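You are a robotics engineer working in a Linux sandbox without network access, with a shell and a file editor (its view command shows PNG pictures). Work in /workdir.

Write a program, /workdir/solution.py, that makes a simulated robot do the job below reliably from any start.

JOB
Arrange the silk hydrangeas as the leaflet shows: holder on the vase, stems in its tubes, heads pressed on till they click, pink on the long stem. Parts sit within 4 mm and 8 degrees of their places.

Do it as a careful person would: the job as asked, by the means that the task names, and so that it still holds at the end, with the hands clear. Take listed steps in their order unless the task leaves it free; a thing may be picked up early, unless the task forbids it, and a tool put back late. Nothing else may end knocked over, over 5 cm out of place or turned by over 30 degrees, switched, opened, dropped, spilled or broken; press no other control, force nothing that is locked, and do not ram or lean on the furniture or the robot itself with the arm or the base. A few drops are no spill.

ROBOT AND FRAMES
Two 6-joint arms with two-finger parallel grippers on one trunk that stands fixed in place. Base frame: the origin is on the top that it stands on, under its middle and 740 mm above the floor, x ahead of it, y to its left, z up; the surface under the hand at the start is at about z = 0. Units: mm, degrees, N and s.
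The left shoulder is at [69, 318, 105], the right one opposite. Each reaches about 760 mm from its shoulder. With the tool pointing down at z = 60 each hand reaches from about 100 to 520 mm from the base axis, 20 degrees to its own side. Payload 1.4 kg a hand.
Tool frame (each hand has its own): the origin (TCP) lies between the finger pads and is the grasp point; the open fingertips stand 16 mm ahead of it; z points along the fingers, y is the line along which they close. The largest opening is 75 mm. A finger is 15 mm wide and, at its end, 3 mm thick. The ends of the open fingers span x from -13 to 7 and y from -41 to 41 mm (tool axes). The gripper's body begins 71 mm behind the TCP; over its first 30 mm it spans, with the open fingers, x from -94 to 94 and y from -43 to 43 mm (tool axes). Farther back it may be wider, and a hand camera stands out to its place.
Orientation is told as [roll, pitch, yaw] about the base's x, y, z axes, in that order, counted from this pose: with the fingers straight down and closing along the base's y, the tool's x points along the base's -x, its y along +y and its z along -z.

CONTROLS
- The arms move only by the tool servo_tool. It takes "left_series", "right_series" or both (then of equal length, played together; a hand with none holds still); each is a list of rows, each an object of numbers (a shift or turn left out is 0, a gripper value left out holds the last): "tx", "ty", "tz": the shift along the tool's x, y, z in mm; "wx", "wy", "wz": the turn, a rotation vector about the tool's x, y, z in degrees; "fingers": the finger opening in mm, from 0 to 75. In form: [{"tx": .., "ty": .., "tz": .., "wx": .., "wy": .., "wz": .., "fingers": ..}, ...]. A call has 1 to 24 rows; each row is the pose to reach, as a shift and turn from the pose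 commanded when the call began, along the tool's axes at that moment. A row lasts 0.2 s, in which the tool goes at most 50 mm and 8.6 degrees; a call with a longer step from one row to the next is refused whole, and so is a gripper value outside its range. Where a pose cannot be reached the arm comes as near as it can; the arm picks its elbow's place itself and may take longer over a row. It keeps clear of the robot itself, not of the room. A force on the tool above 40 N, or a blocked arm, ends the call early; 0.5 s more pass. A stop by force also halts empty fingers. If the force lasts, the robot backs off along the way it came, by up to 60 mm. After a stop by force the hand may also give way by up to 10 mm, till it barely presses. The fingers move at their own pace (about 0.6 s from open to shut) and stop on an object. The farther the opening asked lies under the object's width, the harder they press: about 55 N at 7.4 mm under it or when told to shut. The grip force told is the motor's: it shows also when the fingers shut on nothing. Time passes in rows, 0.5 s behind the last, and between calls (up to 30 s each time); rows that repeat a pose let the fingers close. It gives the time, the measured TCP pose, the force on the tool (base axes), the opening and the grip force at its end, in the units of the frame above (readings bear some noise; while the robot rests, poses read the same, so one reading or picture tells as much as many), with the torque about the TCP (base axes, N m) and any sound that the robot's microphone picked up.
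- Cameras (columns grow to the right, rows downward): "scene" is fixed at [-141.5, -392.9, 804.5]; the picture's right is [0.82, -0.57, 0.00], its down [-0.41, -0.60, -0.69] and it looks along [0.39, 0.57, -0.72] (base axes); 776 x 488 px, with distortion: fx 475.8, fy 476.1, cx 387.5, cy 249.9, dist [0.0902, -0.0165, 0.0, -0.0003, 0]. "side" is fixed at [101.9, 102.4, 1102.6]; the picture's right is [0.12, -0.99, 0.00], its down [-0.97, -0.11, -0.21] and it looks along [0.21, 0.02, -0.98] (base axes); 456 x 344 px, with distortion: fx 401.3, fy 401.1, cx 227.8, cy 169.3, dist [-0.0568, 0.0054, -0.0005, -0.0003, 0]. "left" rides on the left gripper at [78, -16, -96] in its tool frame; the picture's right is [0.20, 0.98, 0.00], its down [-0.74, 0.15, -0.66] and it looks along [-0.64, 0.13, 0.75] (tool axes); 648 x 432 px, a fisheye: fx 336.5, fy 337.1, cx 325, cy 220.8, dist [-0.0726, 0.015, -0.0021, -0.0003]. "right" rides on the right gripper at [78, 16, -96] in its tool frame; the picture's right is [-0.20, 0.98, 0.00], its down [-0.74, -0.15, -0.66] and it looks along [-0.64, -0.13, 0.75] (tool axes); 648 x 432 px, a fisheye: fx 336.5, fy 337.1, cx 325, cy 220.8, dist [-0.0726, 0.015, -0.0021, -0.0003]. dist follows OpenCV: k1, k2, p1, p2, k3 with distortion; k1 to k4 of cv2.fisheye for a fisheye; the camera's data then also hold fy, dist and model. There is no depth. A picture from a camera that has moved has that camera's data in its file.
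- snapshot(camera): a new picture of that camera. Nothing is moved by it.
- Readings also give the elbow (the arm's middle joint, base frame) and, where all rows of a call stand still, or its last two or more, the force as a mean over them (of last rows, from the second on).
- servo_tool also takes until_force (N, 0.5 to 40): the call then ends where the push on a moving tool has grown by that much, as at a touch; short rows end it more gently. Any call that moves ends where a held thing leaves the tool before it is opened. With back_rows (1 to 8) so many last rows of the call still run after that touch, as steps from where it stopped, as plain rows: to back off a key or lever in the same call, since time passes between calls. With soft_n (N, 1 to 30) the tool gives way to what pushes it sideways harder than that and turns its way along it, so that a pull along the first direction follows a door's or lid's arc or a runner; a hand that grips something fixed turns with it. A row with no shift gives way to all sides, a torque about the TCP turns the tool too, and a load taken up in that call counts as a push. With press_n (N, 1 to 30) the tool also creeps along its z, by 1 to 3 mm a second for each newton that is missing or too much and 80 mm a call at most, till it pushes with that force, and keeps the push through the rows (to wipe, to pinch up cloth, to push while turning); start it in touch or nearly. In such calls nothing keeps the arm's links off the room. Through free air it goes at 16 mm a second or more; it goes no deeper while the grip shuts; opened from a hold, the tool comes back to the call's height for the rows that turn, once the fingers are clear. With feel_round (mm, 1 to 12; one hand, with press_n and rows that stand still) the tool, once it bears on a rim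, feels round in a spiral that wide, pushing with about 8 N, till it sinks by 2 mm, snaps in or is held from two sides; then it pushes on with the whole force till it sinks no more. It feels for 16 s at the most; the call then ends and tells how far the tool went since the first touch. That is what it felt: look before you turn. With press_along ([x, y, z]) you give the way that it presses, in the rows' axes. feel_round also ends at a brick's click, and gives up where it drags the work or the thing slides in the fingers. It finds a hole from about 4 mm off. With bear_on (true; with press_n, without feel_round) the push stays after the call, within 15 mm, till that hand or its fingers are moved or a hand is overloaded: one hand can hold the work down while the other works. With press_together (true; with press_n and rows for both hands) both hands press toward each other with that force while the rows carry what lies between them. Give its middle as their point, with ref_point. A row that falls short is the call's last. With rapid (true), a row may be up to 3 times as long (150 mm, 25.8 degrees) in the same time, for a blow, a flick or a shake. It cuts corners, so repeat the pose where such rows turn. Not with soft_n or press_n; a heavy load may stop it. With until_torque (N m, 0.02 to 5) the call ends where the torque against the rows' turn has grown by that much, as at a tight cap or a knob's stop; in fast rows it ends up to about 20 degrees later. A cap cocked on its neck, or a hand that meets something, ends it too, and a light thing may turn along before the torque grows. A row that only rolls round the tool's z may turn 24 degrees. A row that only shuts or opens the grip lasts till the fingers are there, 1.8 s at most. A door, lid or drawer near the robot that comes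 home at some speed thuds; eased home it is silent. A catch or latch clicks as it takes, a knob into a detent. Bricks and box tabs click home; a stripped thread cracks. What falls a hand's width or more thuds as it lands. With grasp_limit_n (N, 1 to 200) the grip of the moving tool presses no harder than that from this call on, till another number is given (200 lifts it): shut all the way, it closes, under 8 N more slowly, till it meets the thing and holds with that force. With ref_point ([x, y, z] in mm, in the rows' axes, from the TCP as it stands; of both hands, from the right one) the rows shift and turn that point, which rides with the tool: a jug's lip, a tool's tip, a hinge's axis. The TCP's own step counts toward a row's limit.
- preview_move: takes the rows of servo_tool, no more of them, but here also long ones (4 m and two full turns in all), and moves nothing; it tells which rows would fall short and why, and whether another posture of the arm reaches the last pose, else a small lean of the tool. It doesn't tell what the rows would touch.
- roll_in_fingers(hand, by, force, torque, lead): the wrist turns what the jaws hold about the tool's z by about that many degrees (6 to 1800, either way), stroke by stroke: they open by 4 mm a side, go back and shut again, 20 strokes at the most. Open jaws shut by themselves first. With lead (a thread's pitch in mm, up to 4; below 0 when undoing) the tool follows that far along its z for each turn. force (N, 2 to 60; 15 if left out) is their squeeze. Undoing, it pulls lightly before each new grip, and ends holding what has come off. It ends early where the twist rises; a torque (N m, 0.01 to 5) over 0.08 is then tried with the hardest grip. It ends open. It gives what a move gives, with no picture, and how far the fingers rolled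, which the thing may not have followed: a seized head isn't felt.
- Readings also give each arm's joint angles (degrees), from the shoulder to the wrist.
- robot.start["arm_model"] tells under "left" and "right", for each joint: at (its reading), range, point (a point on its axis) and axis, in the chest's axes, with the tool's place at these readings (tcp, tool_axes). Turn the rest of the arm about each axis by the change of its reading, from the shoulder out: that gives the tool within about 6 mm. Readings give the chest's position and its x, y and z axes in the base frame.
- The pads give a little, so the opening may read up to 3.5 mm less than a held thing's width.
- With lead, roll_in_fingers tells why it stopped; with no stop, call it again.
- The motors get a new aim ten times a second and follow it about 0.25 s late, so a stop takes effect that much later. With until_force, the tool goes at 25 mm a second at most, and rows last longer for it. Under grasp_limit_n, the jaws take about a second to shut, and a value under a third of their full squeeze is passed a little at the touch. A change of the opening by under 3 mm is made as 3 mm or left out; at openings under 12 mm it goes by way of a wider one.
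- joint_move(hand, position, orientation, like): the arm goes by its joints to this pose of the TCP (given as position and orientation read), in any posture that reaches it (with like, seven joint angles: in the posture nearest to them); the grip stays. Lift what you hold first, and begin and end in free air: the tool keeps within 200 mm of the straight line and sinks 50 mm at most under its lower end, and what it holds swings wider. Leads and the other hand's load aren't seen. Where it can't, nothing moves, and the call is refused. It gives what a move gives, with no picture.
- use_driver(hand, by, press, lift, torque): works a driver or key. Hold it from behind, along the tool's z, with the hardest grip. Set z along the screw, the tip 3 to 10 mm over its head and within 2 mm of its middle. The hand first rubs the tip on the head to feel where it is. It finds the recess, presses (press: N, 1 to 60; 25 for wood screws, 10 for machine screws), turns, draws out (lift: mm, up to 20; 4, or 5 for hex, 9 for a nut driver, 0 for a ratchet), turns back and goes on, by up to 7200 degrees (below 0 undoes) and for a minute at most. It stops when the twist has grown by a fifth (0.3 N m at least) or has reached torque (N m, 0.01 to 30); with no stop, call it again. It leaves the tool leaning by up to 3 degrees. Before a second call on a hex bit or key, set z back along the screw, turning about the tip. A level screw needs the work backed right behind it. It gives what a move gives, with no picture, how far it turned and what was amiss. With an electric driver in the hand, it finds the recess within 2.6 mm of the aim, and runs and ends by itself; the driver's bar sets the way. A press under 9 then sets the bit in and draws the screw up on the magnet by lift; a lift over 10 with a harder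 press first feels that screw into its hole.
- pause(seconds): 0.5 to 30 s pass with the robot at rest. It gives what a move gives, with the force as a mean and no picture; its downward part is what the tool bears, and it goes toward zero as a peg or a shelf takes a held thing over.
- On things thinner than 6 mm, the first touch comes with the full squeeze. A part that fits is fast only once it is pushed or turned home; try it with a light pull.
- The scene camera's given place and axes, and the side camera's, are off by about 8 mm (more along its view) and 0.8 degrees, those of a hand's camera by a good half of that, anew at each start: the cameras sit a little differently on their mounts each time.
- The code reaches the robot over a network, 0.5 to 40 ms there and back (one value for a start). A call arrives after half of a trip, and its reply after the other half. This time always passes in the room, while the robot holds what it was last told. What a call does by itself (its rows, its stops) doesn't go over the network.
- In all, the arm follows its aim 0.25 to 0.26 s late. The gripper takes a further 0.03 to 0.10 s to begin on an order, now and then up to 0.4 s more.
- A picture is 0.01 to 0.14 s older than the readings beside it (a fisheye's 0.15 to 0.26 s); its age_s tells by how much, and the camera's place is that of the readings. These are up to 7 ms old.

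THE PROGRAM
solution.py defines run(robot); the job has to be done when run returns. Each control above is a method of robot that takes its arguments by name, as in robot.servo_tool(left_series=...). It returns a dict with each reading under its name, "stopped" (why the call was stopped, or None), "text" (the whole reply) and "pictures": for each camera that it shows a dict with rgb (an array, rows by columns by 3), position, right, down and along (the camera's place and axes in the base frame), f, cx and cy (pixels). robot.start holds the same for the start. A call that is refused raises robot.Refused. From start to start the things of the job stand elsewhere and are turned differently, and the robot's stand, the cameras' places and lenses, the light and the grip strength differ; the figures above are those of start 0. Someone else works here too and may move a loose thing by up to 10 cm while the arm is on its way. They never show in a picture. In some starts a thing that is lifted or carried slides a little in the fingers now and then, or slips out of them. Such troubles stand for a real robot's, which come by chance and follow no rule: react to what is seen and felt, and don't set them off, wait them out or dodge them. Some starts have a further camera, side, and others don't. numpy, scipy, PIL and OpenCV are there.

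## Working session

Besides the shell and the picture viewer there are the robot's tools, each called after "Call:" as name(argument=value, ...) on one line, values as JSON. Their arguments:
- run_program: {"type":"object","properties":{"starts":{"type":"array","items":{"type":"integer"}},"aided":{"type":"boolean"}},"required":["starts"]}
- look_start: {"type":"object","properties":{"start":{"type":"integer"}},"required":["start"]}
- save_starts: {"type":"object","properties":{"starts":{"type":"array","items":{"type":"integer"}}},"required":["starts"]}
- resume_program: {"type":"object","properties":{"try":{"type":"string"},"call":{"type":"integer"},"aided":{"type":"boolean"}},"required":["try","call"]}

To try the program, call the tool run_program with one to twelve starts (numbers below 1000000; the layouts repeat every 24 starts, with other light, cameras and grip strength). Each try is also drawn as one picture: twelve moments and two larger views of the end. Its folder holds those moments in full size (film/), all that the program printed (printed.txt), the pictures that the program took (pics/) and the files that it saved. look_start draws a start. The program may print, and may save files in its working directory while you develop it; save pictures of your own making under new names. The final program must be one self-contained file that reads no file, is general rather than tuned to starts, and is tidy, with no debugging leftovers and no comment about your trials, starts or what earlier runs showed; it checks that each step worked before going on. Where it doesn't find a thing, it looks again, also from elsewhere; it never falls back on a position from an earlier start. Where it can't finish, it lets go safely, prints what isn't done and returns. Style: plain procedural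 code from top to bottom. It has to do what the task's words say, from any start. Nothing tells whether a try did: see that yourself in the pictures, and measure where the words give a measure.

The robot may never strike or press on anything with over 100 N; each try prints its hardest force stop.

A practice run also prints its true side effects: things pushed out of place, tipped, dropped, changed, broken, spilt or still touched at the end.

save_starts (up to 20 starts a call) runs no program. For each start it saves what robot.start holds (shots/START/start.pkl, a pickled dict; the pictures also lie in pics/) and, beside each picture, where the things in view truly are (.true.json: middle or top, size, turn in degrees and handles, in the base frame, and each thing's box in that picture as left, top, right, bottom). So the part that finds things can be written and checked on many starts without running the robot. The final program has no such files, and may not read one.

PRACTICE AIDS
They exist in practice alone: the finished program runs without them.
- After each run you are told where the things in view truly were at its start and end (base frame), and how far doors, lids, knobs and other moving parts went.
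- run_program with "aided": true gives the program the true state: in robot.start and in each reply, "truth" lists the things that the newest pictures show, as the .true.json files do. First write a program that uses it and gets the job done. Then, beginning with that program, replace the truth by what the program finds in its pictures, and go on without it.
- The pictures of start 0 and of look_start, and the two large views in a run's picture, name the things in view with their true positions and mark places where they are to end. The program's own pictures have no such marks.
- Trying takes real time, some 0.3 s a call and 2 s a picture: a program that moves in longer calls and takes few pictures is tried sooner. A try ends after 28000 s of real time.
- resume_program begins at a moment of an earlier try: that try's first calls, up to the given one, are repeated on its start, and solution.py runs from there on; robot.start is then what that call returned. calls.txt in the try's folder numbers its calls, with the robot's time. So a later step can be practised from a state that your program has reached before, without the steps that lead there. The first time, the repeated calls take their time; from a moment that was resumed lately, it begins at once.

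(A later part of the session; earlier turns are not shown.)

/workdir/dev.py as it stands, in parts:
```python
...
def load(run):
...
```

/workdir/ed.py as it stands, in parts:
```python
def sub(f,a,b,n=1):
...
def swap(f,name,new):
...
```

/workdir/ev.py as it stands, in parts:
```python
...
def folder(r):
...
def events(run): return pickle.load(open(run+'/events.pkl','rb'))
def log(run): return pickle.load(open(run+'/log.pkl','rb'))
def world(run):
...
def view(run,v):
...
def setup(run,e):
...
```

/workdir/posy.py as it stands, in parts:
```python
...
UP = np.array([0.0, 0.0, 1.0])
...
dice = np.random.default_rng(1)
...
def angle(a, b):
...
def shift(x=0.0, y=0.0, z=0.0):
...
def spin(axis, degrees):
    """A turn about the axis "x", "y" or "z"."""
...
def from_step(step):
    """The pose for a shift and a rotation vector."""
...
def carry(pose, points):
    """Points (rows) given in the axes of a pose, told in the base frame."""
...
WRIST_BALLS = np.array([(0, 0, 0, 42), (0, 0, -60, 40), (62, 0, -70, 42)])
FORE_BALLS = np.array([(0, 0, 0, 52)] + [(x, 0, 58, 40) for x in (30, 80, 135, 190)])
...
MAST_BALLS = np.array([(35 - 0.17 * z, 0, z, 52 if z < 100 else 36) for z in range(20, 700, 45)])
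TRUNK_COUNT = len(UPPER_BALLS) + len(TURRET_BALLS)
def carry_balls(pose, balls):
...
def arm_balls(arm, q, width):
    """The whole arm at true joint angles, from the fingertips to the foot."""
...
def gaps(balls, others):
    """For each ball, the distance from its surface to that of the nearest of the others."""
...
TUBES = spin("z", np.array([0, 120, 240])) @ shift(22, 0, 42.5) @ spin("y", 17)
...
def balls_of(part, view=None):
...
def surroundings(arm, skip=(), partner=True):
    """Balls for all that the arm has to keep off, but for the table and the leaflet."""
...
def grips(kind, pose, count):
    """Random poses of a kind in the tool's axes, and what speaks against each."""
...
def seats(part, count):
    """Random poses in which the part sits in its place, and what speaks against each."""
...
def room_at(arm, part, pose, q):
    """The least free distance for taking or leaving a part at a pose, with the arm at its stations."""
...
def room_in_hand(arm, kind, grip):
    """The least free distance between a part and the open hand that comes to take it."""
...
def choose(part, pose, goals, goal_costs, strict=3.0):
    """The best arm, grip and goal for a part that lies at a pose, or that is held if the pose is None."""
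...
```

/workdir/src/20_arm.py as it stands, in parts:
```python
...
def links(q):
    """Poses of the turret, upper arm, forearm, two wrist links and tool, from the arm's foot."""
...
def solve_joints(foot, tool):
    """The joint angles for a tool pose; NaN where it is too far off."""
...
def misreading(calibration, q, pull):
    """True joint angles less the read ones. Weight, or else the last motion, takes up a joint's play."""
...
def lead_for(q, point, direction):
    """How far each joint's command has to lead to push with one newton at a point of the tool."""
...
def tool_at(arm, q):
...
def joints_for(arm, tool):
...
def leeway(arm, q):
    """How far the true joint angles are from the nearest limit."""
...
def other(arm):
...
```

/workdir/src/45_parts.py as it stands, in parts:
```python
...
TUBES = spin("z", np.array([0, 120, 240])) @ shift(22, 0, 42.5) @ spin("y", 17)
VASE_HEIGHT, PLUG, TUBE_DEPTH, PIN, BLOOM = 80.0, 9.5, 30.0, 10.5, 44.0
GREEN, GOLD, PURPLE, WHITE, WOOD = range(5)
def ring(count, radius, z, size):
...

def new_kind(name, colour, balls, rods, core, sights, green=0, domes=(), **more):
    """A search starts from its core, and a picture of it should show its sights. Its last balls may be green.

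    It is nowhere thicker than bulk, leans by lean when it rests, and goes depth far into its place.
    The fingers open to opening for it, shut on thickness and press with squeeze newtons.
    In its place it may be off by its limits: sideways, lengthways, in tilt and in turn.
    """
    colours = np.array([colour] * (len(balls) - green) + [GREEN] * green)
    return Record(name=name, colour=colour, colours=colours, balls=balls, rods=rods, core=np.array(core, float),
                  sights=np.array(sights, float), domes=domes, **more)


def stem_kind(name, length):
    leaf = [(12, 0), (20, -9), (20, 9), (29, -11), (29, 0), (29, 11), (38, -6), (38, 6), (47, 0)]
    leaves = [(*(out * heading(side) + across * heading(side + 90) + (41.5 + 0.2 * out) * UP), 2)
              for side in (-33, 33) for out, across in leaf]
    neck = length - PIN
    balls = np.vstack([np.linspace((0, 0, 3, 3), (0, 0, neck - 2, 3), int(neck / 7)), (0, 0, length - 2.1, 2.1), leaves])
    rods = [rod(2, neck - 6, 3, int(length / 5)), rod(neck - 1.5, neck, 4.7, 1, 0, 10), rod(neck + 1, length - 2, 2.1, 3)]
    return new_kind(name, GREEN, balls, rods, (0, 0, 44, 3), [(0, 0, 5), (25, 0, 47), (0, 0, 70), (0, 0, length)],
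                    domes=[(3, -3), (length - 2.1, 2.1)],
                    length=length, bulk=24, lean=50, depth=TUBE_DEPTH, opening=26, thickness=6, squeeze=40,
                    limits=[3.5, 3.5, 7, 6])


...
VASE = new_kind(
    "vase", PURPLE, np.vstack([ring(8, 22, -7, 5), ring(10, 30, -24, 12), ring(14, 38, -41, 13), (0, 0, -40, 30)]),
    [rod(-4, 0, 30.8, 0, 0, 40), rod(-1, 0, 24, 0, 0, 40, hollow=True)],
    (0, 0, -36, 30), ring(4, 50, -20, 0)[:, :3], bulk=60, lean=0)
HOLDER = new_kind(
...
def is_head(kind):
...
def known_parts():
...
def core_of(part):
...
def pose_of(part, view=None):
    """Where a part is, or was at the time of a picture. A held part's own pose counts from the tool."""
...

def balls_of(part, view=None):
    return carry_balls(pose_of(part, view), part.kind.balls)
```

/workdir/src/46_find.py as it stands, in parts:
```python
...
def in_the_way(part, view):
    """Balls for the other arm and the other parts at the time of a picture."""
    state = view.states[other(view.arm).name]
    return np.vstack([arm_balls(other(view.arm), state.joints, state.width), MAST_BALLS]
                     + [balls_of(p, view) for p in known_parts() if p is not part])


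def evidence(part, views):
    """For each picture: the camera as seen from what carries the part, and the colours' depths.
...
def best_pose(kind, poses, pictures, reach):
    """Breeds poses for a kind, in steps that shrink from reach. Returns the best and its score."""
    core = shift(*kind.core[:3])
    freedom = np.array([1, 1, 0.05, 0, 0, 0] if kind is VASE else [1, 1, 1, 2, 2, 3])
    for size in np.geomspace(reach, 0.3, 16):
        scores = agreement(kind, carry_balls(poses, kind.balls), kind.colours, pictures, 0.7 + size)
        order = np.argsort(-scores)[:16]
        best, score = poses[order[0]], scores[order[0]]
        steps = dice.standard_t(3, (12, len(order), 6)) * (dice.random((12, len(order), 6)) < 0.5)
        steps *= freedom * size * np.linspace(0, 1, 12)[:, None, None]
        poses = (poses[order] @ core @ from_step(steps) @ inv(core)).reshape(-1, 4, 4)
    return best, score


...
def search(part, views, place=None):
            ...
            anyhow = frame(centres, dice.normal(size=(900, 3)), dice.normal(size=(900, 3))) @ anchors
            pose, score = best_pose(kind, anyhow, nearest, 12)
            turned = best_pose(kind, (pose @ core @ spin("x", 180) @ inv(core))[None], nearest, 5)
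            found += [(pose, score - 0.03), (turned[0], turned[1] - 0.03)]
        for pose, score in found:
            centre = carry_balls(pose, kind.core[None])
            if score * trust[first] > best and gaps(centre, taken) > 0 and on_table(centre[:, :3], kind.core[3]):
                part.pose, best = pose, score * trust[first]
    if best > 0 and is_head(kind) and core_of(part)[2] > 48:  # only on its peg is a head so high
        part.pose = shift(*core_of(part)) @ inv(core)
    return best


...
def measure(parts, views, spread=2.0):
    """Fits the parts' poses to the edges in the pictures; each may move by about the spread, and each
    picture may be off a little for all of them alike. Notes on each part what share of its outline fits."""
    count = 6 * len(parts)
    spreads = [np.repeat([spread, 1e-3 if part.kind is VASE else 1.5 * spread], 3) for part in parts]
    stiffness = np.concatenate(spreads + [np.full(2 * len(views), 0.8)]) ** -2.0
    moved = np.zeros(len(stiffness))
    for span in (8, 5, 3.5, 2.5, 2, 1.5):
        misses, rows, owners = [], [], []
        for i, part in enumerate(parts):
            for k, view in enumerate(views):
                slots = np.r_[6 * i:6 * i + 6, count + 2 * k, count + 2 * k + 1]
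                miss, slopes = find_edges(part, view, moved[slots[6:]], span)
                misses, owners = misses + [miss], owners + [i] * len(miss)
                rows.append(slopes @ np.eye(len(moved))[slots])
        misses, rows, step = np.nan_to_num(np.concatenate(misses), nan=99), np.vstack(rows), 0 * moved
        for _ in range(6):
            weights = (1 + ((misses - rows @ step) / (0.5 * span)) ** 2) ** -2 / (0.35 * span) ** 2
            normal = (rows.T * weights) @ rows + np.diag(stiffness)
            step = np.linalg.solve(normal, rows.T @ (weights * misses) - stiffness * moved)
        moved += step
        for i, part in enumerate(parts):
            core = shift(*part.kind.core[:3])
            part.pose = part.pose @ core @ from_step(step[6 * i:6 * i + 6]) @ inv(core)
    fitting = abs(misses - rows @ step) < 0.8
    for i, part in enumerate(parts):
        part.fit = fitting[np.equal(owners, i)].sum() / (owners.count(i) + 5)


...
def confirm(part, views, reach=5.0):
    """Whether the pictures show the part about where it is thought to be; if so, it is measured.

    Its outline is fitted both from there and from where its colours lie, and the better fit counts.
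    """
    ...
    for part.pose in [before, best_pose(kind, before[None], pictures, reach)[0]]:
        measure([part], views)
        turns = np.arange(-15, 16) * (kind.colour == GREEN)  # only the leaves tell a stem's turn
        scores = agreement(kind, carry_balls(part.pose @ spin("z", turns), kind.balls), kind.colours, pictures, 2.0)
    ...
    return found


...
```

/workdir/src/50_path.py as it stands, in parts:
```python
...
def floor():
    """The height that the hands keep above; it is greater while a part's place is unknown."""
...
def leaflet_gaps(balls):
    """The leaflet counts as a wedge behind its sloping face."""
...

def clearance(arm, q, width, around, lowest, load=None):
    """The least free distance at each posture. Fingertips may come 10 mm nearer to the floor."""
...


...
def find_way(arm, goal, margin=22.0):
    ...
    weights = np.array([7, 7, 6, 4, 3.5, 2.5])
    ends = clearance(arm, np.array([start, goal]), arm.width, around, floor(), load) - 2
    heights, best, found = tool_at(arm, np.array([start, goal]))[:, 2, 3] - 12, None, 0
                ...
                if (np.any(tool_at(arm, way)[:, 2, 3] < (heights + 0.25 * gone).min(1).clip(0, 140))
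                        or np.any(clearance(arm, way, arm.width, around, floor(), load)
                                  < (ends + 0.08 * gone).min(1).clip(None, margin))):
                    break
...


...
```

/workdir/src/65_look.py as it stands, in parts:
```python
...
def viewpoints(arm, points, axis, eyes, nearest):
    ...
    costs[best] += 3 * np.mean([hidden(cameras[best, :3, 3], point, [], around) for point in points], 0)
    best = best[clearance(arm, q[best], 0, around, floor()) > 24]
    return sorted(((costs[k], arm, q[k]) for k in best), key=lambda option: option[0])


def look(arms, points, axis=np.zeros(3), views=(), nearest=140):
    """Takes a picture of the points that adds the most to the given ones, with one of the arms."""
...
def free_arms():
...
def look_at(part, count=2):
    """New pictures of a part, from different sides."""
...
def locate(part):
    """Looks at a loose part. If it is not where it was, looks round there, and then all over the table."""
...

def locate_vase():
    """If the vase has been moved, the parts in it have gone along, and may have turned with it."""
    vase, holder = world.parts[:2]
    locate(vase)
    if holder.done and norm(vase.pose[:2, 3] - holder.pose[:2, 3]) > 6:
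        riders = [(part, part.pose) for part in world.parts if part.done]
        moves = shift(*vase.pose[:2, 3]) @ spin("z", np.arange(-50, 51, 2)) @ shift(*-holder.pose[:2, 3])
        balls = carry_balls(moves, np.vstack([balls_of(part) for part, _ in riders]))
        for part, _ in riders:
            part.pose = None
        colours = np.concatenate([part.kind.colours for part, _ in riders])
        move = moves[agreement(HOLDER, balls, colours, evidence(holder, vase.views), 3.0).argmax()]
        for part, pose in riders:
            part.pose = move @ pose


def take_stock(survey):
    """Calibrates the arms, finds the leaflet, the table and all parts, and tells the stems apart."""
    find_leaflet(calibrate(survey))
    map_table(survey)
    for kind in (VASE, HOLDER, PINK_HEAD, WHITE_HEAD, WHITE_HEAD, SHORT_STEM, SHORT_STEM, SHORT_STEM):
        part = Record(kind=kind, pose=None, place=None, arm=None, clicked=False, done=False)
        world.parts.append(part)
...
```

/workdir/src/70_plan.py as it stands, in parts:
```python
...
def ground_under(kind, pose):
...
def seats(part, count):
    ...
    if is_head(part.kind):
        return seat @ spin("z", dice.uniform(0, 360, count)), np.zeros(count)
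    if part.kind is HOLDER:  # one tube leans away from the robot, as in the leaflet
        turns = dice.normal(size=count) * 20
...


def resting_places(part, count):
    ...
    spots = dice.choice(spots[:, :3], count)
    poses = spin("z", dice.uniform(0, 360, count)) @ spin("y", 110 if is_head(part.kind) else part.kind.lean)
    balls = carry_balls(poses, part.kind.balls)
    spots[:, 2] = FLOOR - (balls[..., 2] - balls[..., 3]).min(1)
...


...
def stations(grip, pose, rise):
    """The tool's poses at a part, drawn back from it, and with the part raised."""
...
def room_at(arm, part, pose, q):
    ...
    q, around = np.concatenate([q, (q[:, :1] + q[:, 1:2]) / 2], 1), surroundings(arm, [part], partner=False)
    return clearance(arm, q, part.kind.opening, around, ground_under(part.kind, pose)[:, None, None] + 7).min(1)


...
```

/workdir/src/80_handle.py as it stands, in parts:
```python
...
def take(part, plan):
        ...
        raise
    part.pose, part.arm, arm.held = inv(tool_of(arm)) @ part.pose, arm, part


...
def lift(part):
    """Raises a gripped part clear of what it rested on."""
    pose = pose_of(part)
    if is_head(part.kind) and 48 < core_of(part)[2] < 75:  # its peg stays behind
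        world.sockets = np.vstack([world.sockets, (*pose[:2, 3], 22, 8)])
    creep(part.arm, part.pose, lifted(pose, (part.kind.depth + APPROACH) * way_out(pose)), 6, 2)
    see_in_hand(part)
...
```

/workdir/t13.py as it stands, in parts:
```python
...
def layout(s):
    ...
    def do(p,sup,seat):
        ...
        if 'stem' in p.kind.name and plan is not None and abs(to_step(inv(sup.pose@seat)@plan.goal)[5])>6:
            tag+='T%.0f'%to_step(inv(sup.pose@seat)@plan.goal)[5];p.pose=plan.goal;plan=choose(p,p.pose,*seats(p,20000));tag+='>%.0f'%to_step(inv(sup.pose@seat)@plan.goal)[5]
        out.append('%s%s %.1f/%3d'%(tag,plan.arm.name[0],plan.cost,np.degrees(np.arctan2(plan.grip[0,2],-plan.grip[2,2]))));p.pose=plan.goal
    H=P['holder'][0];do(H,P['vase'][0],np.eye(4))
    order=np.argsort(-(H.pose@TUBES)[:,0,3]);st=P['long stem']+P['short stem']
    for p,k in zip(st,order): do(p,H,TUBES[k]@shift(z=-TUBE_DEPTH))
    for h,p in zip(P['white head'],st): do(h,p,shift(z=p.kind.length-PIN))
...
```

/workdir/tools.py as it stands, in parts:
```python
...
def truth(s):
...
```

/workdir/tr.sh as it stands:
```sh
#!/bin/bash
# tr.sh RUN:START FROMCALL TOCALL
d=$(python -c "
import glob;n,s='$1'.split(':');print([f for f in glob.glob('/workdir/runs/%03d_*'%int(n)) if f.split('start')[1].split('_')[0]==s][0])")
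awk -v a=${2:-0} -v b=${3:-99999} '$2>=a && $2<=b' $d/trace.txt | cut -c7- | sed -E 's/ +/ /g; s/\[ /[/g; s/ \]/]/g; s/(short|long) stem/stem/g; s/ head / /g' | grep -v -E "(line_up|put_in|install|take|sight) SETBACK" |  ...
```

```bash
cd /workdir && ./tr.sh 20:1 511 600 220
```

```text
 511 locate_vase
 511 locate <vase 0>
 516 confirm <vase 0> [v513l v516r] -> True (fit 0.47 cov 0.66) => [394.31 -55.5 80.42] az 5 tilt 0.0 moved [-0.8 0.65 -0.21 0. -0. 0.] 
 516 checkpoint 2
 516 install <pink 2> <stem 7> .
 518 locate <pink 2>
 523 confirm <pink 2> [v520r v523r] -> True (fit 0.62 cov 0.95) => [276.63 -392.38 19.92] az -2 tilt 8.2 moved [-3.16 0.85 -2.58 1.31 8.13 14.35] 
 523 misfit <pink 2> -> [349.34 243.69 13.09 0.] 
 523 choose <pink 2> -> plan(right cost 2.6 grip [36.97 -8.41 20.57 -3.57 -118.29 -13.31]) 
 523 take <pink 2> plan(right cost 2.6 grip [36.97 -8.41 20.57 -3.57 -118.29 -13.31])
 527 hold right width 75.0
 528 confirm <pink 2> [v520r v523r v528r] 1 -> True (fit 0.62 cov 0.92) (fit 0.71 cov 0.94) => [277.02 -392.78 20.02] az 6 tilt 8.9 moved [0.26 -0.48 0.16 -0.97 0.95 0.02] 
 537 creep right -> [-0.32 -0.65 -0.47 -1.38 -0.53 -0.82] F [-1.5 -1.9 1.8] 
 538 hold right width 55.0
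 538 lift <pink 2>
 544 creep right 6 2 -> [-1.01 0.84 -0.38 -0.44 -1.21 -2.86] F [0.1 -0.9 -1.2] 
 545 confirm <pink 2> [v545r] 1.50 -> True (fit 0.80 cov 0.93) => [280.71 -392.13 53.62] az 6 tilt 7.4 moved [-0.41 -0.37 1.66 0.19 -0.34 -0.] 
 545 choose <pink 2> None 2.00 -> plan(right cost 1.1 grip [36.37 -8.4 18.82 -1.85 -118.16 -14.06]) 
 545 put_in <pink 2> plan(right cost 1.1 grip [36.37 -8.4 18.82 -1.85 -118.16 -14.06])
 547 line_up <pink 2> .
 547 sight <pink 2> False
 553 confirm <pink 2> [v550l v552l v553r] 4 -> True (fit 0.85 cov 0.96) => [466.33 -55.24 245.67] az -10 tilt 15.4 moved [1.77 -0.19 0.65 -1.21 -5.6 11.93] 
 553 confirm <stem 7> [v550l v552l v553r] 4 -> True (fit 0.85 cov 0.97) => [406.81 -56.4 94.8] az 1 tilt 21.3 moved [-0.76 -1.06 0.16 0.16 0.03 0.15] 
 553 measure [<pink 2> <stem 7>] [v550l v552l v553r] 1.50 [466.35 -55.08 245.7] az -12 tilt 15.0 moved [0.13 0.1 0.02 -0.11 -0.72 -0.] fit 0.82 ; [406.84 -56.42 94.74] az 1 tilt 21.3 moved [0.05 -0.02 -0.04 -0.06 -0.02 -
 553 choose <pink 2> None [0.] 1.00 
 554 creep right 6 2 -> [-0.01 -0.26 0.36 -0.16 0.01 0.09] F [-3.9 -1.8 -3.2] 
 556 locate_vase
 556 locate <vase 0>
 560 confirm <vase 0> [v558l v560l] -> False (fit 0.36 cov 0.40) => [394.31 -55.5 80.42] az 5 tilt 0.0 moved [0. 0. 0. -0. 0. 0.] 
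 560 lose <vase 0> 
 566 search <vase 0> [v558l v560l v563l v566l] [394.31 -55.5 44.42] -> 0.14 [396.43 -51.23 76.88] az 0 tilt 0.0 
 571 search <vase 0> [..] [394.31 -55.5 44.42] -> 0.21 [395.11 -50.51 77.95] az 0 tilt 0.0 
 575 search <vase 0> [..] [394.31 -55.5 44.42] -> 0.17 [388.87 -56.89 77.22] az 0 tilt 0.0 
 579 search <vase 0> [..] None -> 0.47 [391.34 -56.46 75.84] az 0 tilt 0.0 
 584 confirm <vase 0> [v581l v584l] -> True (fit 0.55 cov 0.91) => [395.19 -54.55 77.98] az 50 tilt 0.0 moved [3.93 -1.74 2.14 0. 0. 0.] 
 584 choose <pink 2> None 2.00 
 584 stopover <pink 2>
 584 choose <pink 2> None 
 584 choose <pink 2> None 
 584 choose <pink 2> None 
 584 choose <pink 2> None 
 584 choose <pink 2> None 
 584 choose <pink 2> None 
 584 choose <pink 2> None 
 584 choose <pink 2> None 
 584 choose <pink 2> None 
 584 choose <pink 2> None 
 584 choose <pink 2> None 
 584 choose <pink 2> None 
 584 stopover SETBACK no grip brings the pink to its place
 586 locate_vase
 586 locate <vase 0>
 590 confirm <vase 0> [v588l v590l] -> False (fit 0.40 cov 0.61) => [395.19 -54.55 77.98] az 50 tilt 0.0 moved [0. 0. 0. -0. -0. -0.] 
 590 lose <vase 0> 
 591 !! None | heard: thud
 595 search <vase 0> [v588l v590l v592l v595l] [395.19 -54.55 41.98] -> 0.30 [392.41 -54.01 78.27] az 0 tilt 0.0 
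 600 confirm <vase 0> [v597l v600l] -> True (fit 0.71 cov 0.95) => [395.28 -56.23 80.08] az 51 tilt 0.0 moved [-2.25 -2.85 1.81 0. 0. 0.] 
 600 choose <pink 2> None 2.00 
 600 stopover <pink 2>
 600 choose <pink 2> None 
 600 choose <pink 2> None 
 600 choose <pink 2> None 
 600 choose <pink 2> None 
 600 choose <pink 2> None 
 600 choose <pink 2> None 
 600 choose <pink 2> None 
 600 choose <pink 2> None 
 600 choose <pink 2> None 
 600 choose <pink 2> None 
 600 choose <pink 2> None 
 600 choose <pink 2> None 
 600 stopover SETBACK no grip brings the pink to its place
```

View /workdir/runs/020_start1/film.png

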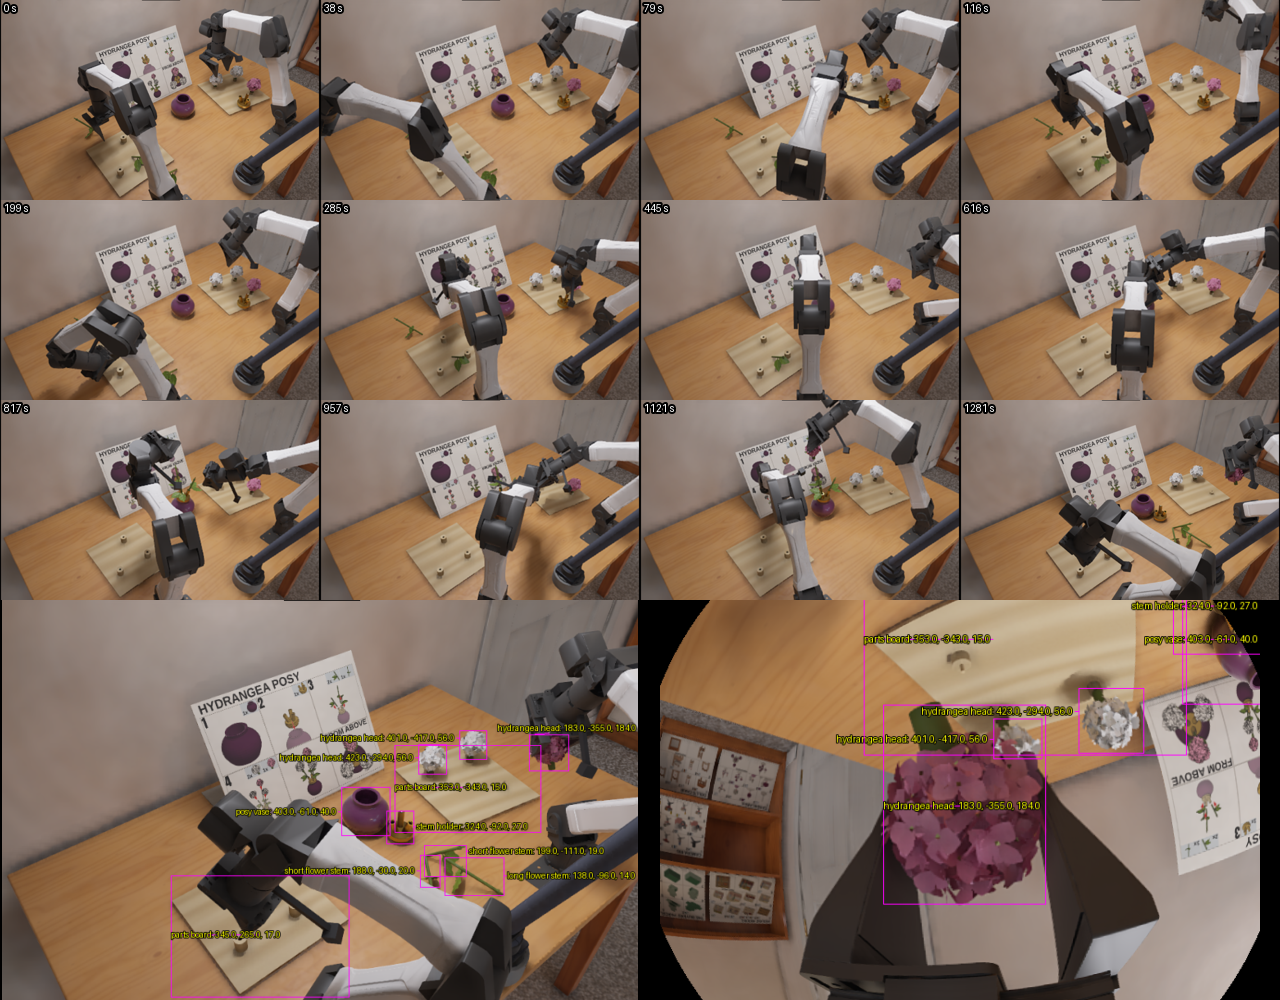

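```bash
cd /workdir && cat > t26.py <<'E'
"closest approach of an arm to the parts during a call: t26.py RUN:START CALL"
import ev,posy as P,numpy as np,sys,os
np.set_printoptions(precision=1,suppress=True,linewidth=200)
run=ev.folder(sys.argv[1]);call=int(sys.argv[2]);L=ev.log(run);ev.world(run);W=P.world
first=int(open(run+'/first.txt').read()) if os.path.exists(run+'/first.txt') else 0
e=[e for e in ev.events(run) if e['call']<call][-1];ev.setup(run,e)
n,k,r,sent=L[call-first-1];h=0 if 'left_series' in k else 1;arm=W.arms[h]
T0=P.links(sent[h])[-1]
for row in k[arm.name+'_series']:
    q=P.solve_joints(np.eye(4),T0@P.from_step([row[a] for a in 'tx ty tz wx wy wz'.split()]));q=q+P.misreading(arm.calibration,q,0)
    B=P.arm_balls(arm,q,r[arm.name+'_gripper_width'])
    g=[(P.gaps(B,P.balls_of(p)).min(),i,P.gaps(B,P.balls_of(p)).argmin()) for i,p in enumerate(W.parts) if p.pose is not None and p.arm is not arm]
    print(q,P.tool_at(arm,q)[:3,3],'gap %.0f part %d ball %d'%min(g))
print(r[arm.name+'_position'],r[arm.name+'_force'])
E
python t26.py 20:1 591;python t26.py 20:1 589 | tail -3;  python ev.py 50 b4 20:1@523,560,590
```

```text
[-20.1  32.9  85.4  37.4  45.2 -84.5] [450.3  -1.9 114.5] gap 21 part 7 ball 9
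[-21.3  30.4  86.8  37.4  44.5 -81.8] [438.4  -6.6 124.2] gap 14 part 7 ball 3
[-22.9  27.3  88.4  37.3  43.6 -78.4] [423.  -11.7 135.8] gap 14 part 7 ball 1
[-24.5  23.8  90.3  37.2  42.7 -74.6] [405.9 -16.2 147.7] gap 11 part 5 ball 8
[-26.   20.7  92.   37.2  41.8 -71.2] [390.1 -19.5 157.9] gap 1 part 5 ball 8
[-27.3  18.2  93.3  37.1  41.1 -68.5] [377.6 -21.5 165.5] gap -5 part 5 ball 15
[-28.2  16.3  94.4  37.1  40.6 -66.3] [367.7 -22.6 171.2] gap -7 part 5 ball 13
[-29.8  15.   95.3  37.1  37.4 -64.5] [360.5 -25.2 167.4] gap -5 part 5 ball 11
[-31.6  13.7  96.3  37.1  33.9 -62.5] [352.9 -27.2 163.3] gap -2 part 5 ball 17
[-33.7  12.1  97.4  37.1  29.8 -60.1] [344.3 -28.8 159.1] gap -2 part 5 ball 17
[-36.1  10.2  98.8  37.1  25.  -57.4] [334.8 -29.4 154.7] gap 1 part 5 ball 23
[-38.9   8.1 100.3  37.1  19.7 -54.3] [325.  -28.6 150.7] gap 9 part 5 ball 23
[-41.8   5.9 101.9  37.1  14.  -51. ] [315.3 -26.4 147.5] gap 18 part 5 ball 4
[-44.7   3.7 103.5  37.1   8.3 -47.7] [306.6 -22.8 145.6] gap 23 part 5 ball 4
[-47.4   1.6 105.1  37.    2.9 -44.6] [299.2 -18.4 144.9] gap 28 part 5 ball 4
[-49.9  -0.2 106.4  37.   -1.8 -41.9] [293.1 -13.7 145.3] gap 33 part 5 ball 4
[-52.   -1.8 107.6  37.   -5.8 -39.5] [288.3  -9.3 146.3] gap 38 part 5 ball 4
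[-53.8  -3.2 108.6  37.   -9.3 -37.5] [284.5  -5.  147.8] gap 42 part 5 ball 4
[-55.4  -4.4 109.5  37.  -12.4 -35.7] [281.3  -1.  149.5] gap 46 part 5 ball 0
[-55.4  -4.4 109.5  37.  -12.4 -35.7] [281.3  -1.  149.5] gap 46 part 5 ball 0
[-55.4  -4.4 109.5  37.  -12.4 -35.7] [281.3  -1.  149.5] gap 46 part 5 ball 0
[-55.4  -4.4 109.5  37.  -12.4 -35.7] [281.3  -1.  149.5] gap 46 part 5 ball 0
[-55.4  -4.4 109.5  37.  -12.4 -35.7] [281.3  -1.  149.5] gap 46 part 5 ball 0
[286.2, -17.7, 160.4] [3.5, -3.3, 2.9]
[-19.2  34.9  84.4  37.5  45.7 -86.6] [459.6   2.1 106.6] gap 28 part 7 ball 9
[-19.2  34.9  84.4  37.5  45.7 -86.6] [459.6   2.1 106.6] gap 28 part 7 ball 9
[465.7, -4.4, 121.5] [-7.2, 2.3, -0.6]
```

View /workdir/tmp/a.png

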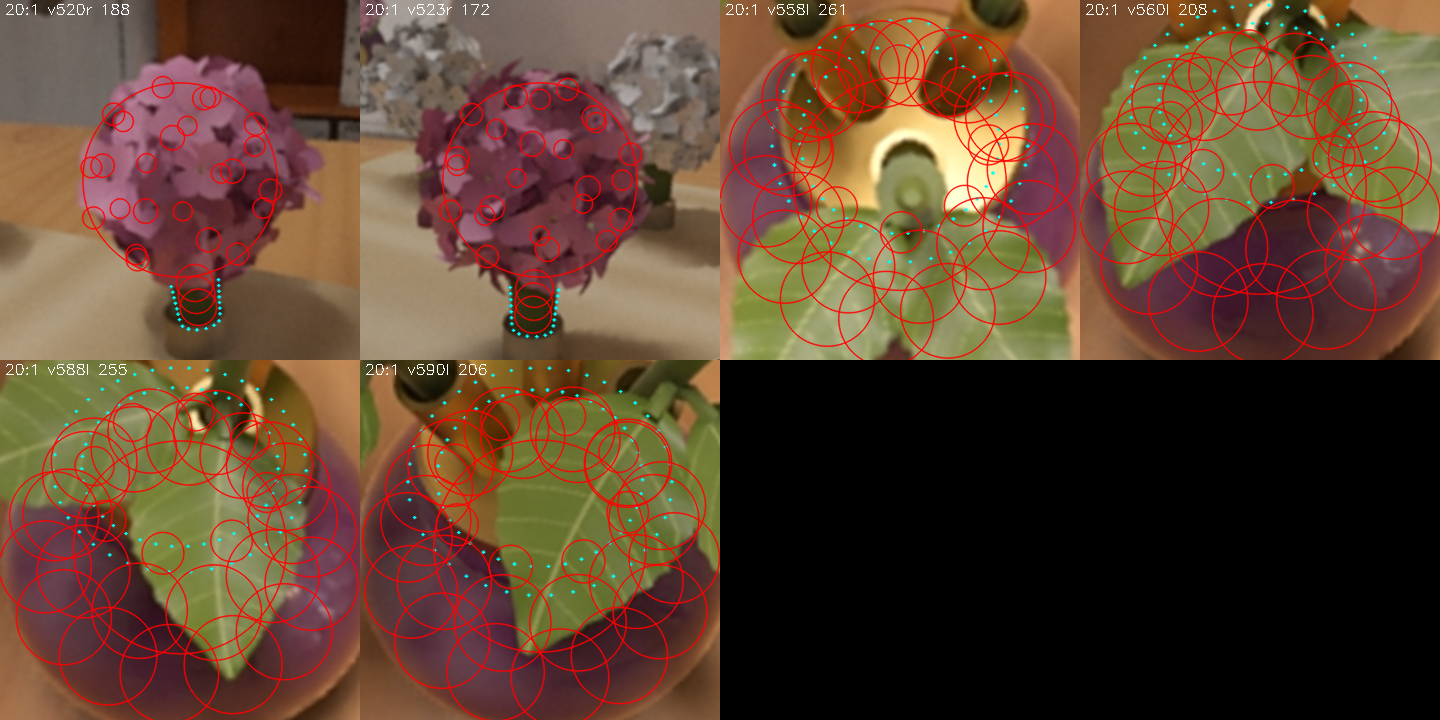

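```bash
cd /workdir && python - <<'E'
from ed import *
# per-category clearance
swap('50_path.py','clearance','''
def clearances(arm, q, width, around, lowest, load=None):
    """At each posture, the free distances from the floor, the leaflet and the arm's own trunk, and from the
    balls around for the trunk, the rest of the arm and the load. Fingertips may come 10 mm nearer to the floor."""
    balls = arm_balls(arm, q, width)
    limbs, trunk = balls[..., :-TRUNK_COUNT, :], balls[..., -TRUNK_COUNT:, :]
    held = limbs[..., :1, :] if load is None else carry_balls(tool_at(arm, q), load)
    moving = np.concatenate([limbs, held], -2)
    hand = np.concatenate([limbs[..., :-len(WRIST_BALLS) - len(FORE_BALLS), :], held], -2)
    height = moving[..., 2] - moving[..., 3] - lowest
    height[..., :10] += 10
    height[..., -1] += 10 * (load is None)
    return np.stack([each.min(-1) for each in (height, leaflet_gaps(moving), gaps(hand, trunk) - 8,
                                               gaps(trunk, around) + 30, gaps(limbs, around), gaps(held, around))], -1)
''')
sub('50_path.py','''    held = limbs[..., :1, :] if load is None else carry_balls(tool_at(arm, q), load)
''','''    held = carry_balls(tool_at(arm, q), np.zeros((0, 4)) if load is None else load)
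''')
sub('50_path.py','''    height[..., -1] += 10 * (load is None)
    return np.stack([each.min(-1) for each in (height, leaflet_gaps(moving), gaps(hand, trunk) - 8,
                                               gaps(trunk, around) + 30, gaps(limbs, around), gaps(held, around))], -1)
''','''    free = (height, leaflet_gaps(moving), gaps(hand, trunk) - 8,
            gaps(trunk, around) + 30, gaps(limbs, around), gaps(held, around))
    return np.stack([each.min(-1, initial=999) for each in free], -1)
''')
sub('50_path.py','ends = clearance(','ends = clearances(')
sub('50_path.py','''                        or np.any(clearance(arm, way, arm.width, around, floor(), load)
                                  < (ends + 0.08 * gone).min(1).clip(None, margin))):''','''                        or np.any(clearances(arm, way, arm.width, around, floor(), load)
                                  < (ends + 0.08 * gone[..., None]).min(1).clip(None, margin))):''')
sub('65_look.py','clearance(arm, q[best], 0, around, floor()) > 24','clearances(arm, q[best], 0, around, floor()).min(1) > 24')
sub('70_plan.py','''    return clearance(arm, q, part.kind.opening, around, ground_under(part.kind, pose)[:, None, None] + 7).min(1)''',
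'''    return clearances(arm, q, part.kind.opening, around, ground_under(part.kind, pose)[:, None, None] + 7).min((1, 2))''')
# upright heads, leaves as screens
sub('45_parts.py','''def balls_of(part''','''def upright(part):
    """Whether a part can only be standing straight: the vase, or a head that is as high as on its peg."""
    return part.kind is VASE or (is_head(part.kind) and part.arm is None and 48 < core_of(part)[2] < 72)


def straighten(part):
    if upright(part):
        part.pose = shift(*core_of(part) - part.kind.core[:3])


def balls_of(part''')
sub('46_find.py','''    if best > 0 and is_head(kind) and core_of(part)[2] > 48:  # only on its peg is a head so high
        part.pose = shift(*core_of(part)) @ inv(core)
''','''    if best > 0:
        straighten(part)
''')
sub('46_find.py','1e-3 if part.kind is VASE else','1e-3 if upright(part) else')
sub('46_find.py','''        measure([part], views)
        turns''','''        straighten(part)
        measure([part], views)
        turns''')
sub('46_find.py','''    state = view.states[other(view.arm).name]
    return np.vstack([arm_balls(other(view.arm), state.joints, state.width), MAST_BALLS]
                     + [balls_of(p, view) for p in known_parts() if p is not part])
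''','''    state = view.states[other(view.arm).name]
    balls = np.vstack([arm_balls(other(view.arm), state.joints, state.width), MAST_BALLS]
                      + [balls_of(p, view) for p in known_parts() if p is not part])
    balls[balls[:, 3] == LEAF, 3] = 6.5  # a leaf is thin but broad
    return balls
''')
sub('45_parts.py','(41.5 + 0.2 * out) * UP), 2)','(41.5 + 0.2 * out) * UP), LEAF)')
sub('45_parts.py','VASE_HEIGHT, PLUG, TUBE_DEPTH, PIN, BLOOM = 80.0, 9.5, 30.0, 10.5, 44.0','VASE_HEIGHT, PLUG, TUBE_DEPTH, LEAF, PIN, BLOOM = 80.0, 9.5, 30.0, 2.0, 10.5, 44.0')
sub('45_parts.py','def new_kind(name, colour, balls, rods, core, sights, green=0, domes=(), **more):','def new_kind(name, colour, balls, rods, core, sights, green=0, domes=(), freedom=(1, 1, 1, 2, 2, 3), **more):')
sub('45_parts.py','domes=domes, **more)','domes=domes, freedom=freedom, **more)')
sub('45_parts.py','ring(4, 50, -20, 0)[:, :3], bulk=60, lean=0)','ring(4, 50, -20, 0)[:, :3], freedom=(1, 1, 0.05, 0, 0, 0), bulk=60, lean=0)')
sub('46_find.py','''    freedom = np.array([1, 1, 0.05, 0, 0, 0] if kind is VASE else [1, 1, 1, 2, 2, 3])
''','')
sub('46_find.py','steps *= freedom * size * np.linspace(0, 1, 12)[:, None, None]','steps *= size * np.linspace(0, 1, 12)[:, None, None] * kind.freedom')
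sub('80_handle.py','''    pose = pose_of(part)
    if is_head(part.kind) and 48 < core_of(part)[2] < 75:  # its peg stays behind
        world.sockets = np.vstack([world.sockets, (*pose[:2, 3], 22, 8)])
''','''    pose = pose_of(part)
''')
sub('80_handle.py','''        raise
    part.pose, part.arm, arm.held = inv''','''        raise
    if upright(part):  # a head's peg stays behind
        world.sockets = np.vstack([world.sockets, (*part.pose[:2, 3], 22, 8)])
    part.pose, part.arm, arm.held = inv''')
swap('65_look.py','locate_vase','''
def locate_vase():
    """Once the holder is on the vase, the two and all that is in them can only have been moved as one."""
    vase, holder = world.parts[:2]
    if not holder.done:
        return locate(vase)
    if confirm(holder, look_at(holder), 8):
        return
    posy = [(part, inv(vase.pose) @ part.pose) for part in world.parts if part.done or part is vase]
    whole = Record(balls=np.vstack([carry_balls(pose, part.kind.balls) for part, pose in posy]), core=VASE.core,
                   colours=np.concatenate([part.kind.colours for part, _ in posy]), colour=PURPLE, bulk=VASE.bulk,
                   freedom=(1, 1, 0, 0, 0, 1))
    views, place = [], vase.pose
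    for _ in range(3):
        views.append(look(free_arms(), carry(place, ring(6, 110, 0, 0)[:, :3]), views=views, nearest=280))
    for part, _ in posy:
        part.pose = None
    guesses = place @ from_step(dice.uniform(-1, 1, (600, 6)) * [110, 110, 0, 0, 0, 40])
    found, score = best_pose(whole, guesses, evidence(vase, views), 12)
    for part, pose in posy:
        part.pose = (found if score > 0.2 else place) @ pose
''')
sub('70_plan.py','''        return seat @ spin("z", dice.uniform(0, 360, count)), np.zeros(count)
''','''        tilts = dice.uniform(0, 5, count) * (dice.random(count) < 0.5)
        turns = spin("z", dice.uniform(0, 360, (2, count)))
        return seat @ turns[0] @ spin("y", tilts) @ turns[1], (tilts / 3) ** 2
''')
sub('70_plan.py','''    poses = spin("z", dice.uniform(0, 360, count)) @ spin("y", 110 if is_head(part.kind) else part.kind.lean)
''','''    turns = spin("z", dice.uniform(0, 360, (2, count)))
    poses = turns[0] @ (spin("y", 64) @ turns[1] if is_head(part.kind) else spin("y", part.kind.lean))
''')
s=open('t13.py').read()
s=s.replace("p.pose=plan.goal\n    H=","""p.pose=plan.goal
        if 'stem' in p.kind.name: p.pose=sup.pose@seat@shift(z=15)@spin('y',4)@shift(z=-15)
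        if 'head' in p.kind.name:
            q=joints_for(plan.arm,stations(plan.grip,plan.goal,32.5));lead=lead_for(q[0],plan.grip[:3,3],-plan.goal[:3,2]);out[-1]+=' f%.0f,%.0f t%.0f'%(leeway(plan.arm,q).min(),leeway(plan.arm,q[0]+18*lead),angle(plan.goal[:3,2],sup.pose[:3,2]))
    H=""")
open('t13.py','w').write(s)
E
python build.py; (python t13.py 0 1 2 3 4 5 6 7 8 9 10 11 > tmp/p1.txt 2>&1 &  python t13.py 12 13 14 15 16 17 18 19 20 21 22 23 > tmp/p2.txt 2>&1; wait); cat tmp/p1.txt tmp/p2.txt
```

```text
0 [410. 173.] l 1.2/-38 | l 1.6/-50 | l 2.8/ 46 | l 3.0/ 25 | l 2.8/-55 f20,15 t0 | r 1.5/-30 f37,38 t0 | l 1.7/-44 f42,43 t0 6s
1 [403. -61.] l 1.3/-45 | l 1.2/-77 | l 4.5/ 66 | r 1.5/-56 | r 3.4/-55 f18,12 t0 | r 1.6/-29 f35,40 t0 | r 1.9/-47 f25,29 t0 6s
2 [331. 190.] l 1.3/-40 | l 1.3/-71 | l 3.1/ 37 | l 2.6/ 30 | l 2.6/-55 f16,11 t0 | r 1.5/-25 f37,38 t0 | l 1.8/-46 f35,38 t0 5s
3 [303. 194.] l 1.4/-44 | l 3.9/ 49 | T-66>-0r 1.5/-69 | T66>-0r 1.3/-63 | l 2.7/-56 f13,11 t0 | l 1.8/-38 f23,26 t0 | r 1.6/-27 f35,37 t0 6s
4 [346. -70.] r 1.6/-31 | l 2.3/-68 | r 6.5/  0 | r 1.6/-55 | r 2.6/-61 f25,20 t0 | r 1.5/-27 f30,36 t0 | r 1.8/-45 f27,25 t0 9s
5 [372. -55.] l 1.2/-55 | l 1.2/-87 | l 4.3/ 46 | r 1.7/-59 | l 2.8/-60 f17,25 t0 | r 1.5/-27 f32,37 t0 | r 1.9/-48 f30,31 t0 7s
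6 [313. 177.] l 1.3/-29 | l 1.4/-74 | l 2.4/ 55 | T-89>-0l 2.2/-55 | l 2.7/-55 f11,6 t0 | r 1.5/-22 f30,33 t0 | l 1.8/-39 f26,29 t0 6s
7 [352. 211.] l 1.3/-52 | l 1.6/-93 | l 1.4/-62 | l 2.0/-55 | l 2.7/-57 f16,9 t0 | r 1.5/-27 f34,37 t0 | l 1.9/-48 f27,32 t0 5s
8 [395. 185.] l 1.3/-29 | l 1.3/-74 | l 6.8/ 45 | FAIL | l 2.8/-57 f16,9 t0 | l 1.6/-40 f40,42 t0 | r 1.7/-41 f42,43 t0 5s
9 [370. 207.] l 1.3/-39 | T157>72l 8.4/-82 | l 3.2/-58 | l 1.9/-64 | l 2.7/-56 f13,7 t0 | r 1.6/-33 f42,43 t0 | l 1.7/-31 f24,30 t0 5s
10 [383. 196.] l 1.3/-44 | l 1.4/-78 | l 1.5/-75 | l 4.3/ -2 | l 2.7/-56 f18,11 t0 | r 1.6/-33 f42,43 t0 | l 2.1/-54 f35,30 t0 6s
11 [390. 172.] l 1.2/-50 | l 3.2/-52 | l 4.9/ -4 | FAIL | l 2.7/-59 f17,16 t0 | l 1.7/-37 f21,35 t0 | r 1.6/-31 f34,36 t0 5s
12 [351. 186.] l 1.3/-39 | l 3.0/ 62 | l 3.4/ 35 | l 3.1/-24 | l 2.7/-55 f11,7 t0 | r 1.5/-30 f39,39 t0 | l 1.8/-47 f24,40 t0 6s
13 [376. -93.] r 1.3/-27 | l 1.4/-63 | l 4.5/ 54 | T131>-0l 1.6/-55 | r 2.6/-55 f15,10 t0 | r 1.5/-37 f36,43 t0 | r 1.8/-47 f28,31 t0 5s
14 [349. 178.] l 1.3/-43 | l 3.5/-40 | r 3.3/-29 | l 4.2/ -2 | l 2.6/-57 f18,14 t0 | r 1.5/-26 f33,36 t0 | l 1.7/-38 f24,36 t0 7s
15 [376. -86.] l 1.3/-46 | l 1.7/-94 | r 1.2/-62 | l 1.5/-56 | r 2.5/-56 f19,14 t0 | r 1.8/-46 f27,27 t0 | r 1.5/-33 f40,43 t0 6s
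16 [331. 212.] l 1.3/-33 | l 1.3/-71 | T-81>0r 1.6/-79 | T85>-0r 1.4/-56 | l 2.8/-55 f11,6 t0 | l 1.7/-36 f24,27 t0 | r 1.5/-28 f39,39 t0 10s
17 [367. 179.] l 1.3/-34 | l 1.5/-61 | l 2.7/ 42 | r 2.0/-70 | l 2.6/-56 f14,13 t0 | r 1.5/-24 f34,35 t0 | l 1.6/-37 f30,33 t0 7s
18 [327. -50.] r 1.6/-35 | l 2.5/-98 | r 1.5/-69 | T-82>0l 1.5/-55 | r 2.6/-52 f9,5 t0 | l 1.8/-53 f31,47 t0 | r 1.6/-25 f28,34 t0 9s
19 [340. -54.] l 1.3/-38 | l 1.3/-76 | l 2.4/-63 | FAIL | r 2.5/-56 f22,19 t0 | r 1.6/-21 f21,30 t0 | r 1.9/-46 f28,28 t0 6s
20 [371. 172.] l 1.2/-44 | l 1.3/-73 | l 2.8/-74 | T-90>0l 1.7/-57 | l 2.6/-56 f19,13 t0 | r 1.5/-26 f35,36 t0 | l 1.7/-33 f29,33 t0 6s
21 [365. -76.] l 1.3/-39 | l 1.3/-82 | l 2.8/-57 | r 2.8/-81 | r 2.7/-56 f14,8 t0 | r 1.5/-39 f42,47 t0 | r 1.9/-49 f29,25 t0 7s
22 [380. 207.] l 1.4/-44 | l 2.1/-87 | l 2.2/ 57 | l 2.2/-59 | l 2.7/-61 f19,16 t0 | r 1.6/-31 f40,43 t0 | l 1.9/-50 f42,38 t0 6s
23 [ 374. -122.] r 1.5/-31 | l 1.3/-79 | r 2.7/ 36 | T-131>0r 2.3/ 33 | r 2.6/-58 f21,13 t1 | r 1.8/-43 f23,22 t0 | r 1.6/-35 f30,34 t0 6s
```

```bash
cd /workdir && cat > t27.py <<'E'
import sys;args=sys.argv[1:];sys.argv=sys.argv[:1]
from t13 import *
np.set_printoptions(precision=0,suppress=True,linewidth=200)
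for s in map(int,args):
    P=layout(s);H=P['holder'][0];H.support,H.seat=P['vase'][0],np.eye(4);H.pose=choose(H,H.pose,*seats(H,20000)).goal
    order=np.argsort(-(H.pose@TUBES)[:,0,3]);st=P['long stem']+P['short stem']
    print(s,H.pose[:2,3],[(p.pose[:3,3],round(angle(p.pose[:3,2],UP)),round(np.degrees(np.arctan2(p.pose[1,2],p.pose[0,2])))) for p in st])
    for p,k in zip(st,order): p.support,p.seat=H,TUBES[k]@shift(z=-TUBE_DEPTH)
    for p in st[:2]: p.pose=H.pose@p.seat@shift(z=15)@spin('y',4)@shift(z=-15)
    p=st[2];print('tube az',np.degrees(np.arctan2((H.pose@p.seat)[1,2],(H.pose@p.seat)[0,2])))
    for arm in world.arms:
        n=6000;goals,gc=seats(p,n);grip,c=grips(p.kind,p.pose,n);ok=[]
        for end in (np.broadcast_to(p.pose,goals.shape),goals):
            q=joints_for(arm,stations(grip,end,52));free=leeway(arm,q).min(1)>3;room=np.zeros(n,bool)
            i=np.flatnonzero(free&(c<np.inf))
            for b in range(0,len(i),100): j=i[b:b+100];room[j]=room_at(arm,p,end[j],q[j])>1.8
            ok+=[free,room]
        hand=np.concatenate([room_in_hand(arm,p.kind,grip[b:b+200])>1.8 for b in range(0,n,200)])
        lean=np.degrees(np.arctan2(grip[:,0,2],-grip[:,2,2]))
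        print(arm.name,'finite',(c<np.inf).sum(),'hand',hand.sum(),[int((o&hand).sum()) for o in ok],'both',(ok[1]&ok[3]&hand).sum())
        for o in (ok[1],ok[2],ok[3]): print('   ',np.histogram(lean[o&hand],np.arange(-100,101,20))[0])
E
python t27.py 8 11 19
```

```text
8 [395. 185.] [(array([311., 356.,   3.]), 50, -58), (array([236., 511.,   5.]), 89, 173), (array([255., 616.,   4.]), 90, 174)]
tube az 121.51670224893658
left finite 279 hand 5732 [674, 5, 584, 10] both 1
    [3 2 0 0 0 0 0 0 0 0]
    [  6 106 180 164  23   6  41  43  15   0]
    [1 5 3 0 1 0 0 0 0 0]
right finite 267 hand 5753 [0, 0, 323, 5] both 0
    [0 0 0 0 0 0 0 0 0 0]
    [185 134   4   0   0   0   0   0   0   0]
    [3 2 0 0 0 0 0 0 0 0]
11 [390. 172.] [(array([416., 584.,  10.]), 50, -165), (array([200., 565.,   1.]), 45, -37), (array([262., 339.,   3.]), 89, -43)]
tube az -121.16213543029355
left finite 436 hand 5722 [265, 0, 509, 13] both 0
    [0 0 0 0 0 0 0 0 0 0]
    [ 57 149 165  72   0   0   1  30  29   6]
    [2 5 5 1 0 0 0 0 0 0]
right finite 395 hand 5709 [798, 0, 728, 25] both 0
    [0 0 0 0 0 0 0 0 0 0]
    [ 48 209 227 163   0   0  34  39   8   0]
    [ 3 10  7  5  0  0  0  0  0  0]
19 [340. -54.] [(array([424., 357.,  10.]), 50, 116), (array([208., 121.,   2.]), 47, 44), (array([359., 204.,   9.]), 89, 135)]
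tube az -120.46190834025855
left finite 392 hand 5722 [1053, 0, 551, 42] both 0
    [0 0 0 0 0 0 0 0 0 0]
    [168 212 139   9   0   0   0   6   9   8]
    [ 4 30  7  1  0  0  0  0  0  0]
right finite 417 hand 5726 [267, 0, 690, 27] both 0
    [0 0 0 0 0 0 0 0 0 0]
    [  1 121 182 196  71  12  57  43   7   0]
    [ 0 11  7  3  6  0  0  0  0  0]
```

```bash
cd /workdir && cat >> t27.py <<'E'
        end=np.broadcast_to(p.pose,goals.shape);q=joints_for(arm,stations(grip,end,52));i=np.flatnonzero((leeway(arm,q).min(1)>3)&(c<np.inf))[:200]
        if len(i):
            C=clearances(arm,q[i],26,surroundings(arm,[p],False),ground_under(p.kind,p.pose)+7).min(1);print('   pick',len(i),np.percentile(C,[10,50,90],axis=0).T.tolist(),ground_under(p.kind,p.pose))
E
python t27.py 11 19 | grep -E "pick|^[0-9]" | sed -E 's/(\.[0-9])[0-9]+/\1/g'; python - <<'E'
import tools
for s in range(24):
    print(s,[(t['name'][0],[int(x) for x in t['centre']],t['tilt'],t['foot_top_z']) for t in tools.truth(s) if 'flower' in t['name'] and t['tilt']>58])
E
```

```text
11 [390. 172.] [(array([416., 584.,  10.]), 50, -165), (array([200., 565.,   1.]), 45, -37), (array([262., 339.,   3.]), 89, -43)]
   pick 23 [[3.2, 3.2, 3.3], [104.9, 128.5, 148.0], [79.3, 85.3, 88.6], [231.3, 231.3, 231.3], [-18.0, -1.7, 20.1], [999.0, 999.0, 999.0]] 0.0
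19 [340. -54.] [(array([424., 357.,  10.]), 50, 116), (array([208., 121.,   2.]), 47, 44), (array([359., 204.,   9.]), 89, 135)]
   pick 20 [[3.2, 3.3, 3.3], [122.4, 135.0, 149.6], [73.4, 80.8, 86.3], [187.7, 187.7, 187.7], [3.8, 12.4, 19.7], [999.0, 999.0, 999.0]] 5.7
0 []
1 []
2 []
3 []
4 []
5 []
6 []
7 [('l', [241, 636, 14], 117, [-39.0, 67.0]), ('s', [286, 420, 31], 70, [-9.0, 71.0])]
8 [('s', [188, 517, 25], 89, [-15.0, 64.0]), ('s', [206, 621, 24], 90, [-14.0, 63.0])]
9 [('l', [417, 617, 21], 89, [-17.0, 58.0])]
10 []
11 [('s', [298, 306, 21], 89, [-17.0, 58.0])]
12 []
13 [('s', [236, 234, 29], 89, [-10.0, 67.0])]
14 []
15 [('l', [447, 97, 14], 117, [-39.0, 67.0])]
16 []
17 []
18 [('s', [282, 221, 29], 89, [-10.0, 67.0])]
19 [('s', [325, 238, 29], 89, [-9.0, 66.0])]
20 []
21 []
22 [('l', [428, 253, 14], 117, [-39.0, 67.0])]
23 []
```

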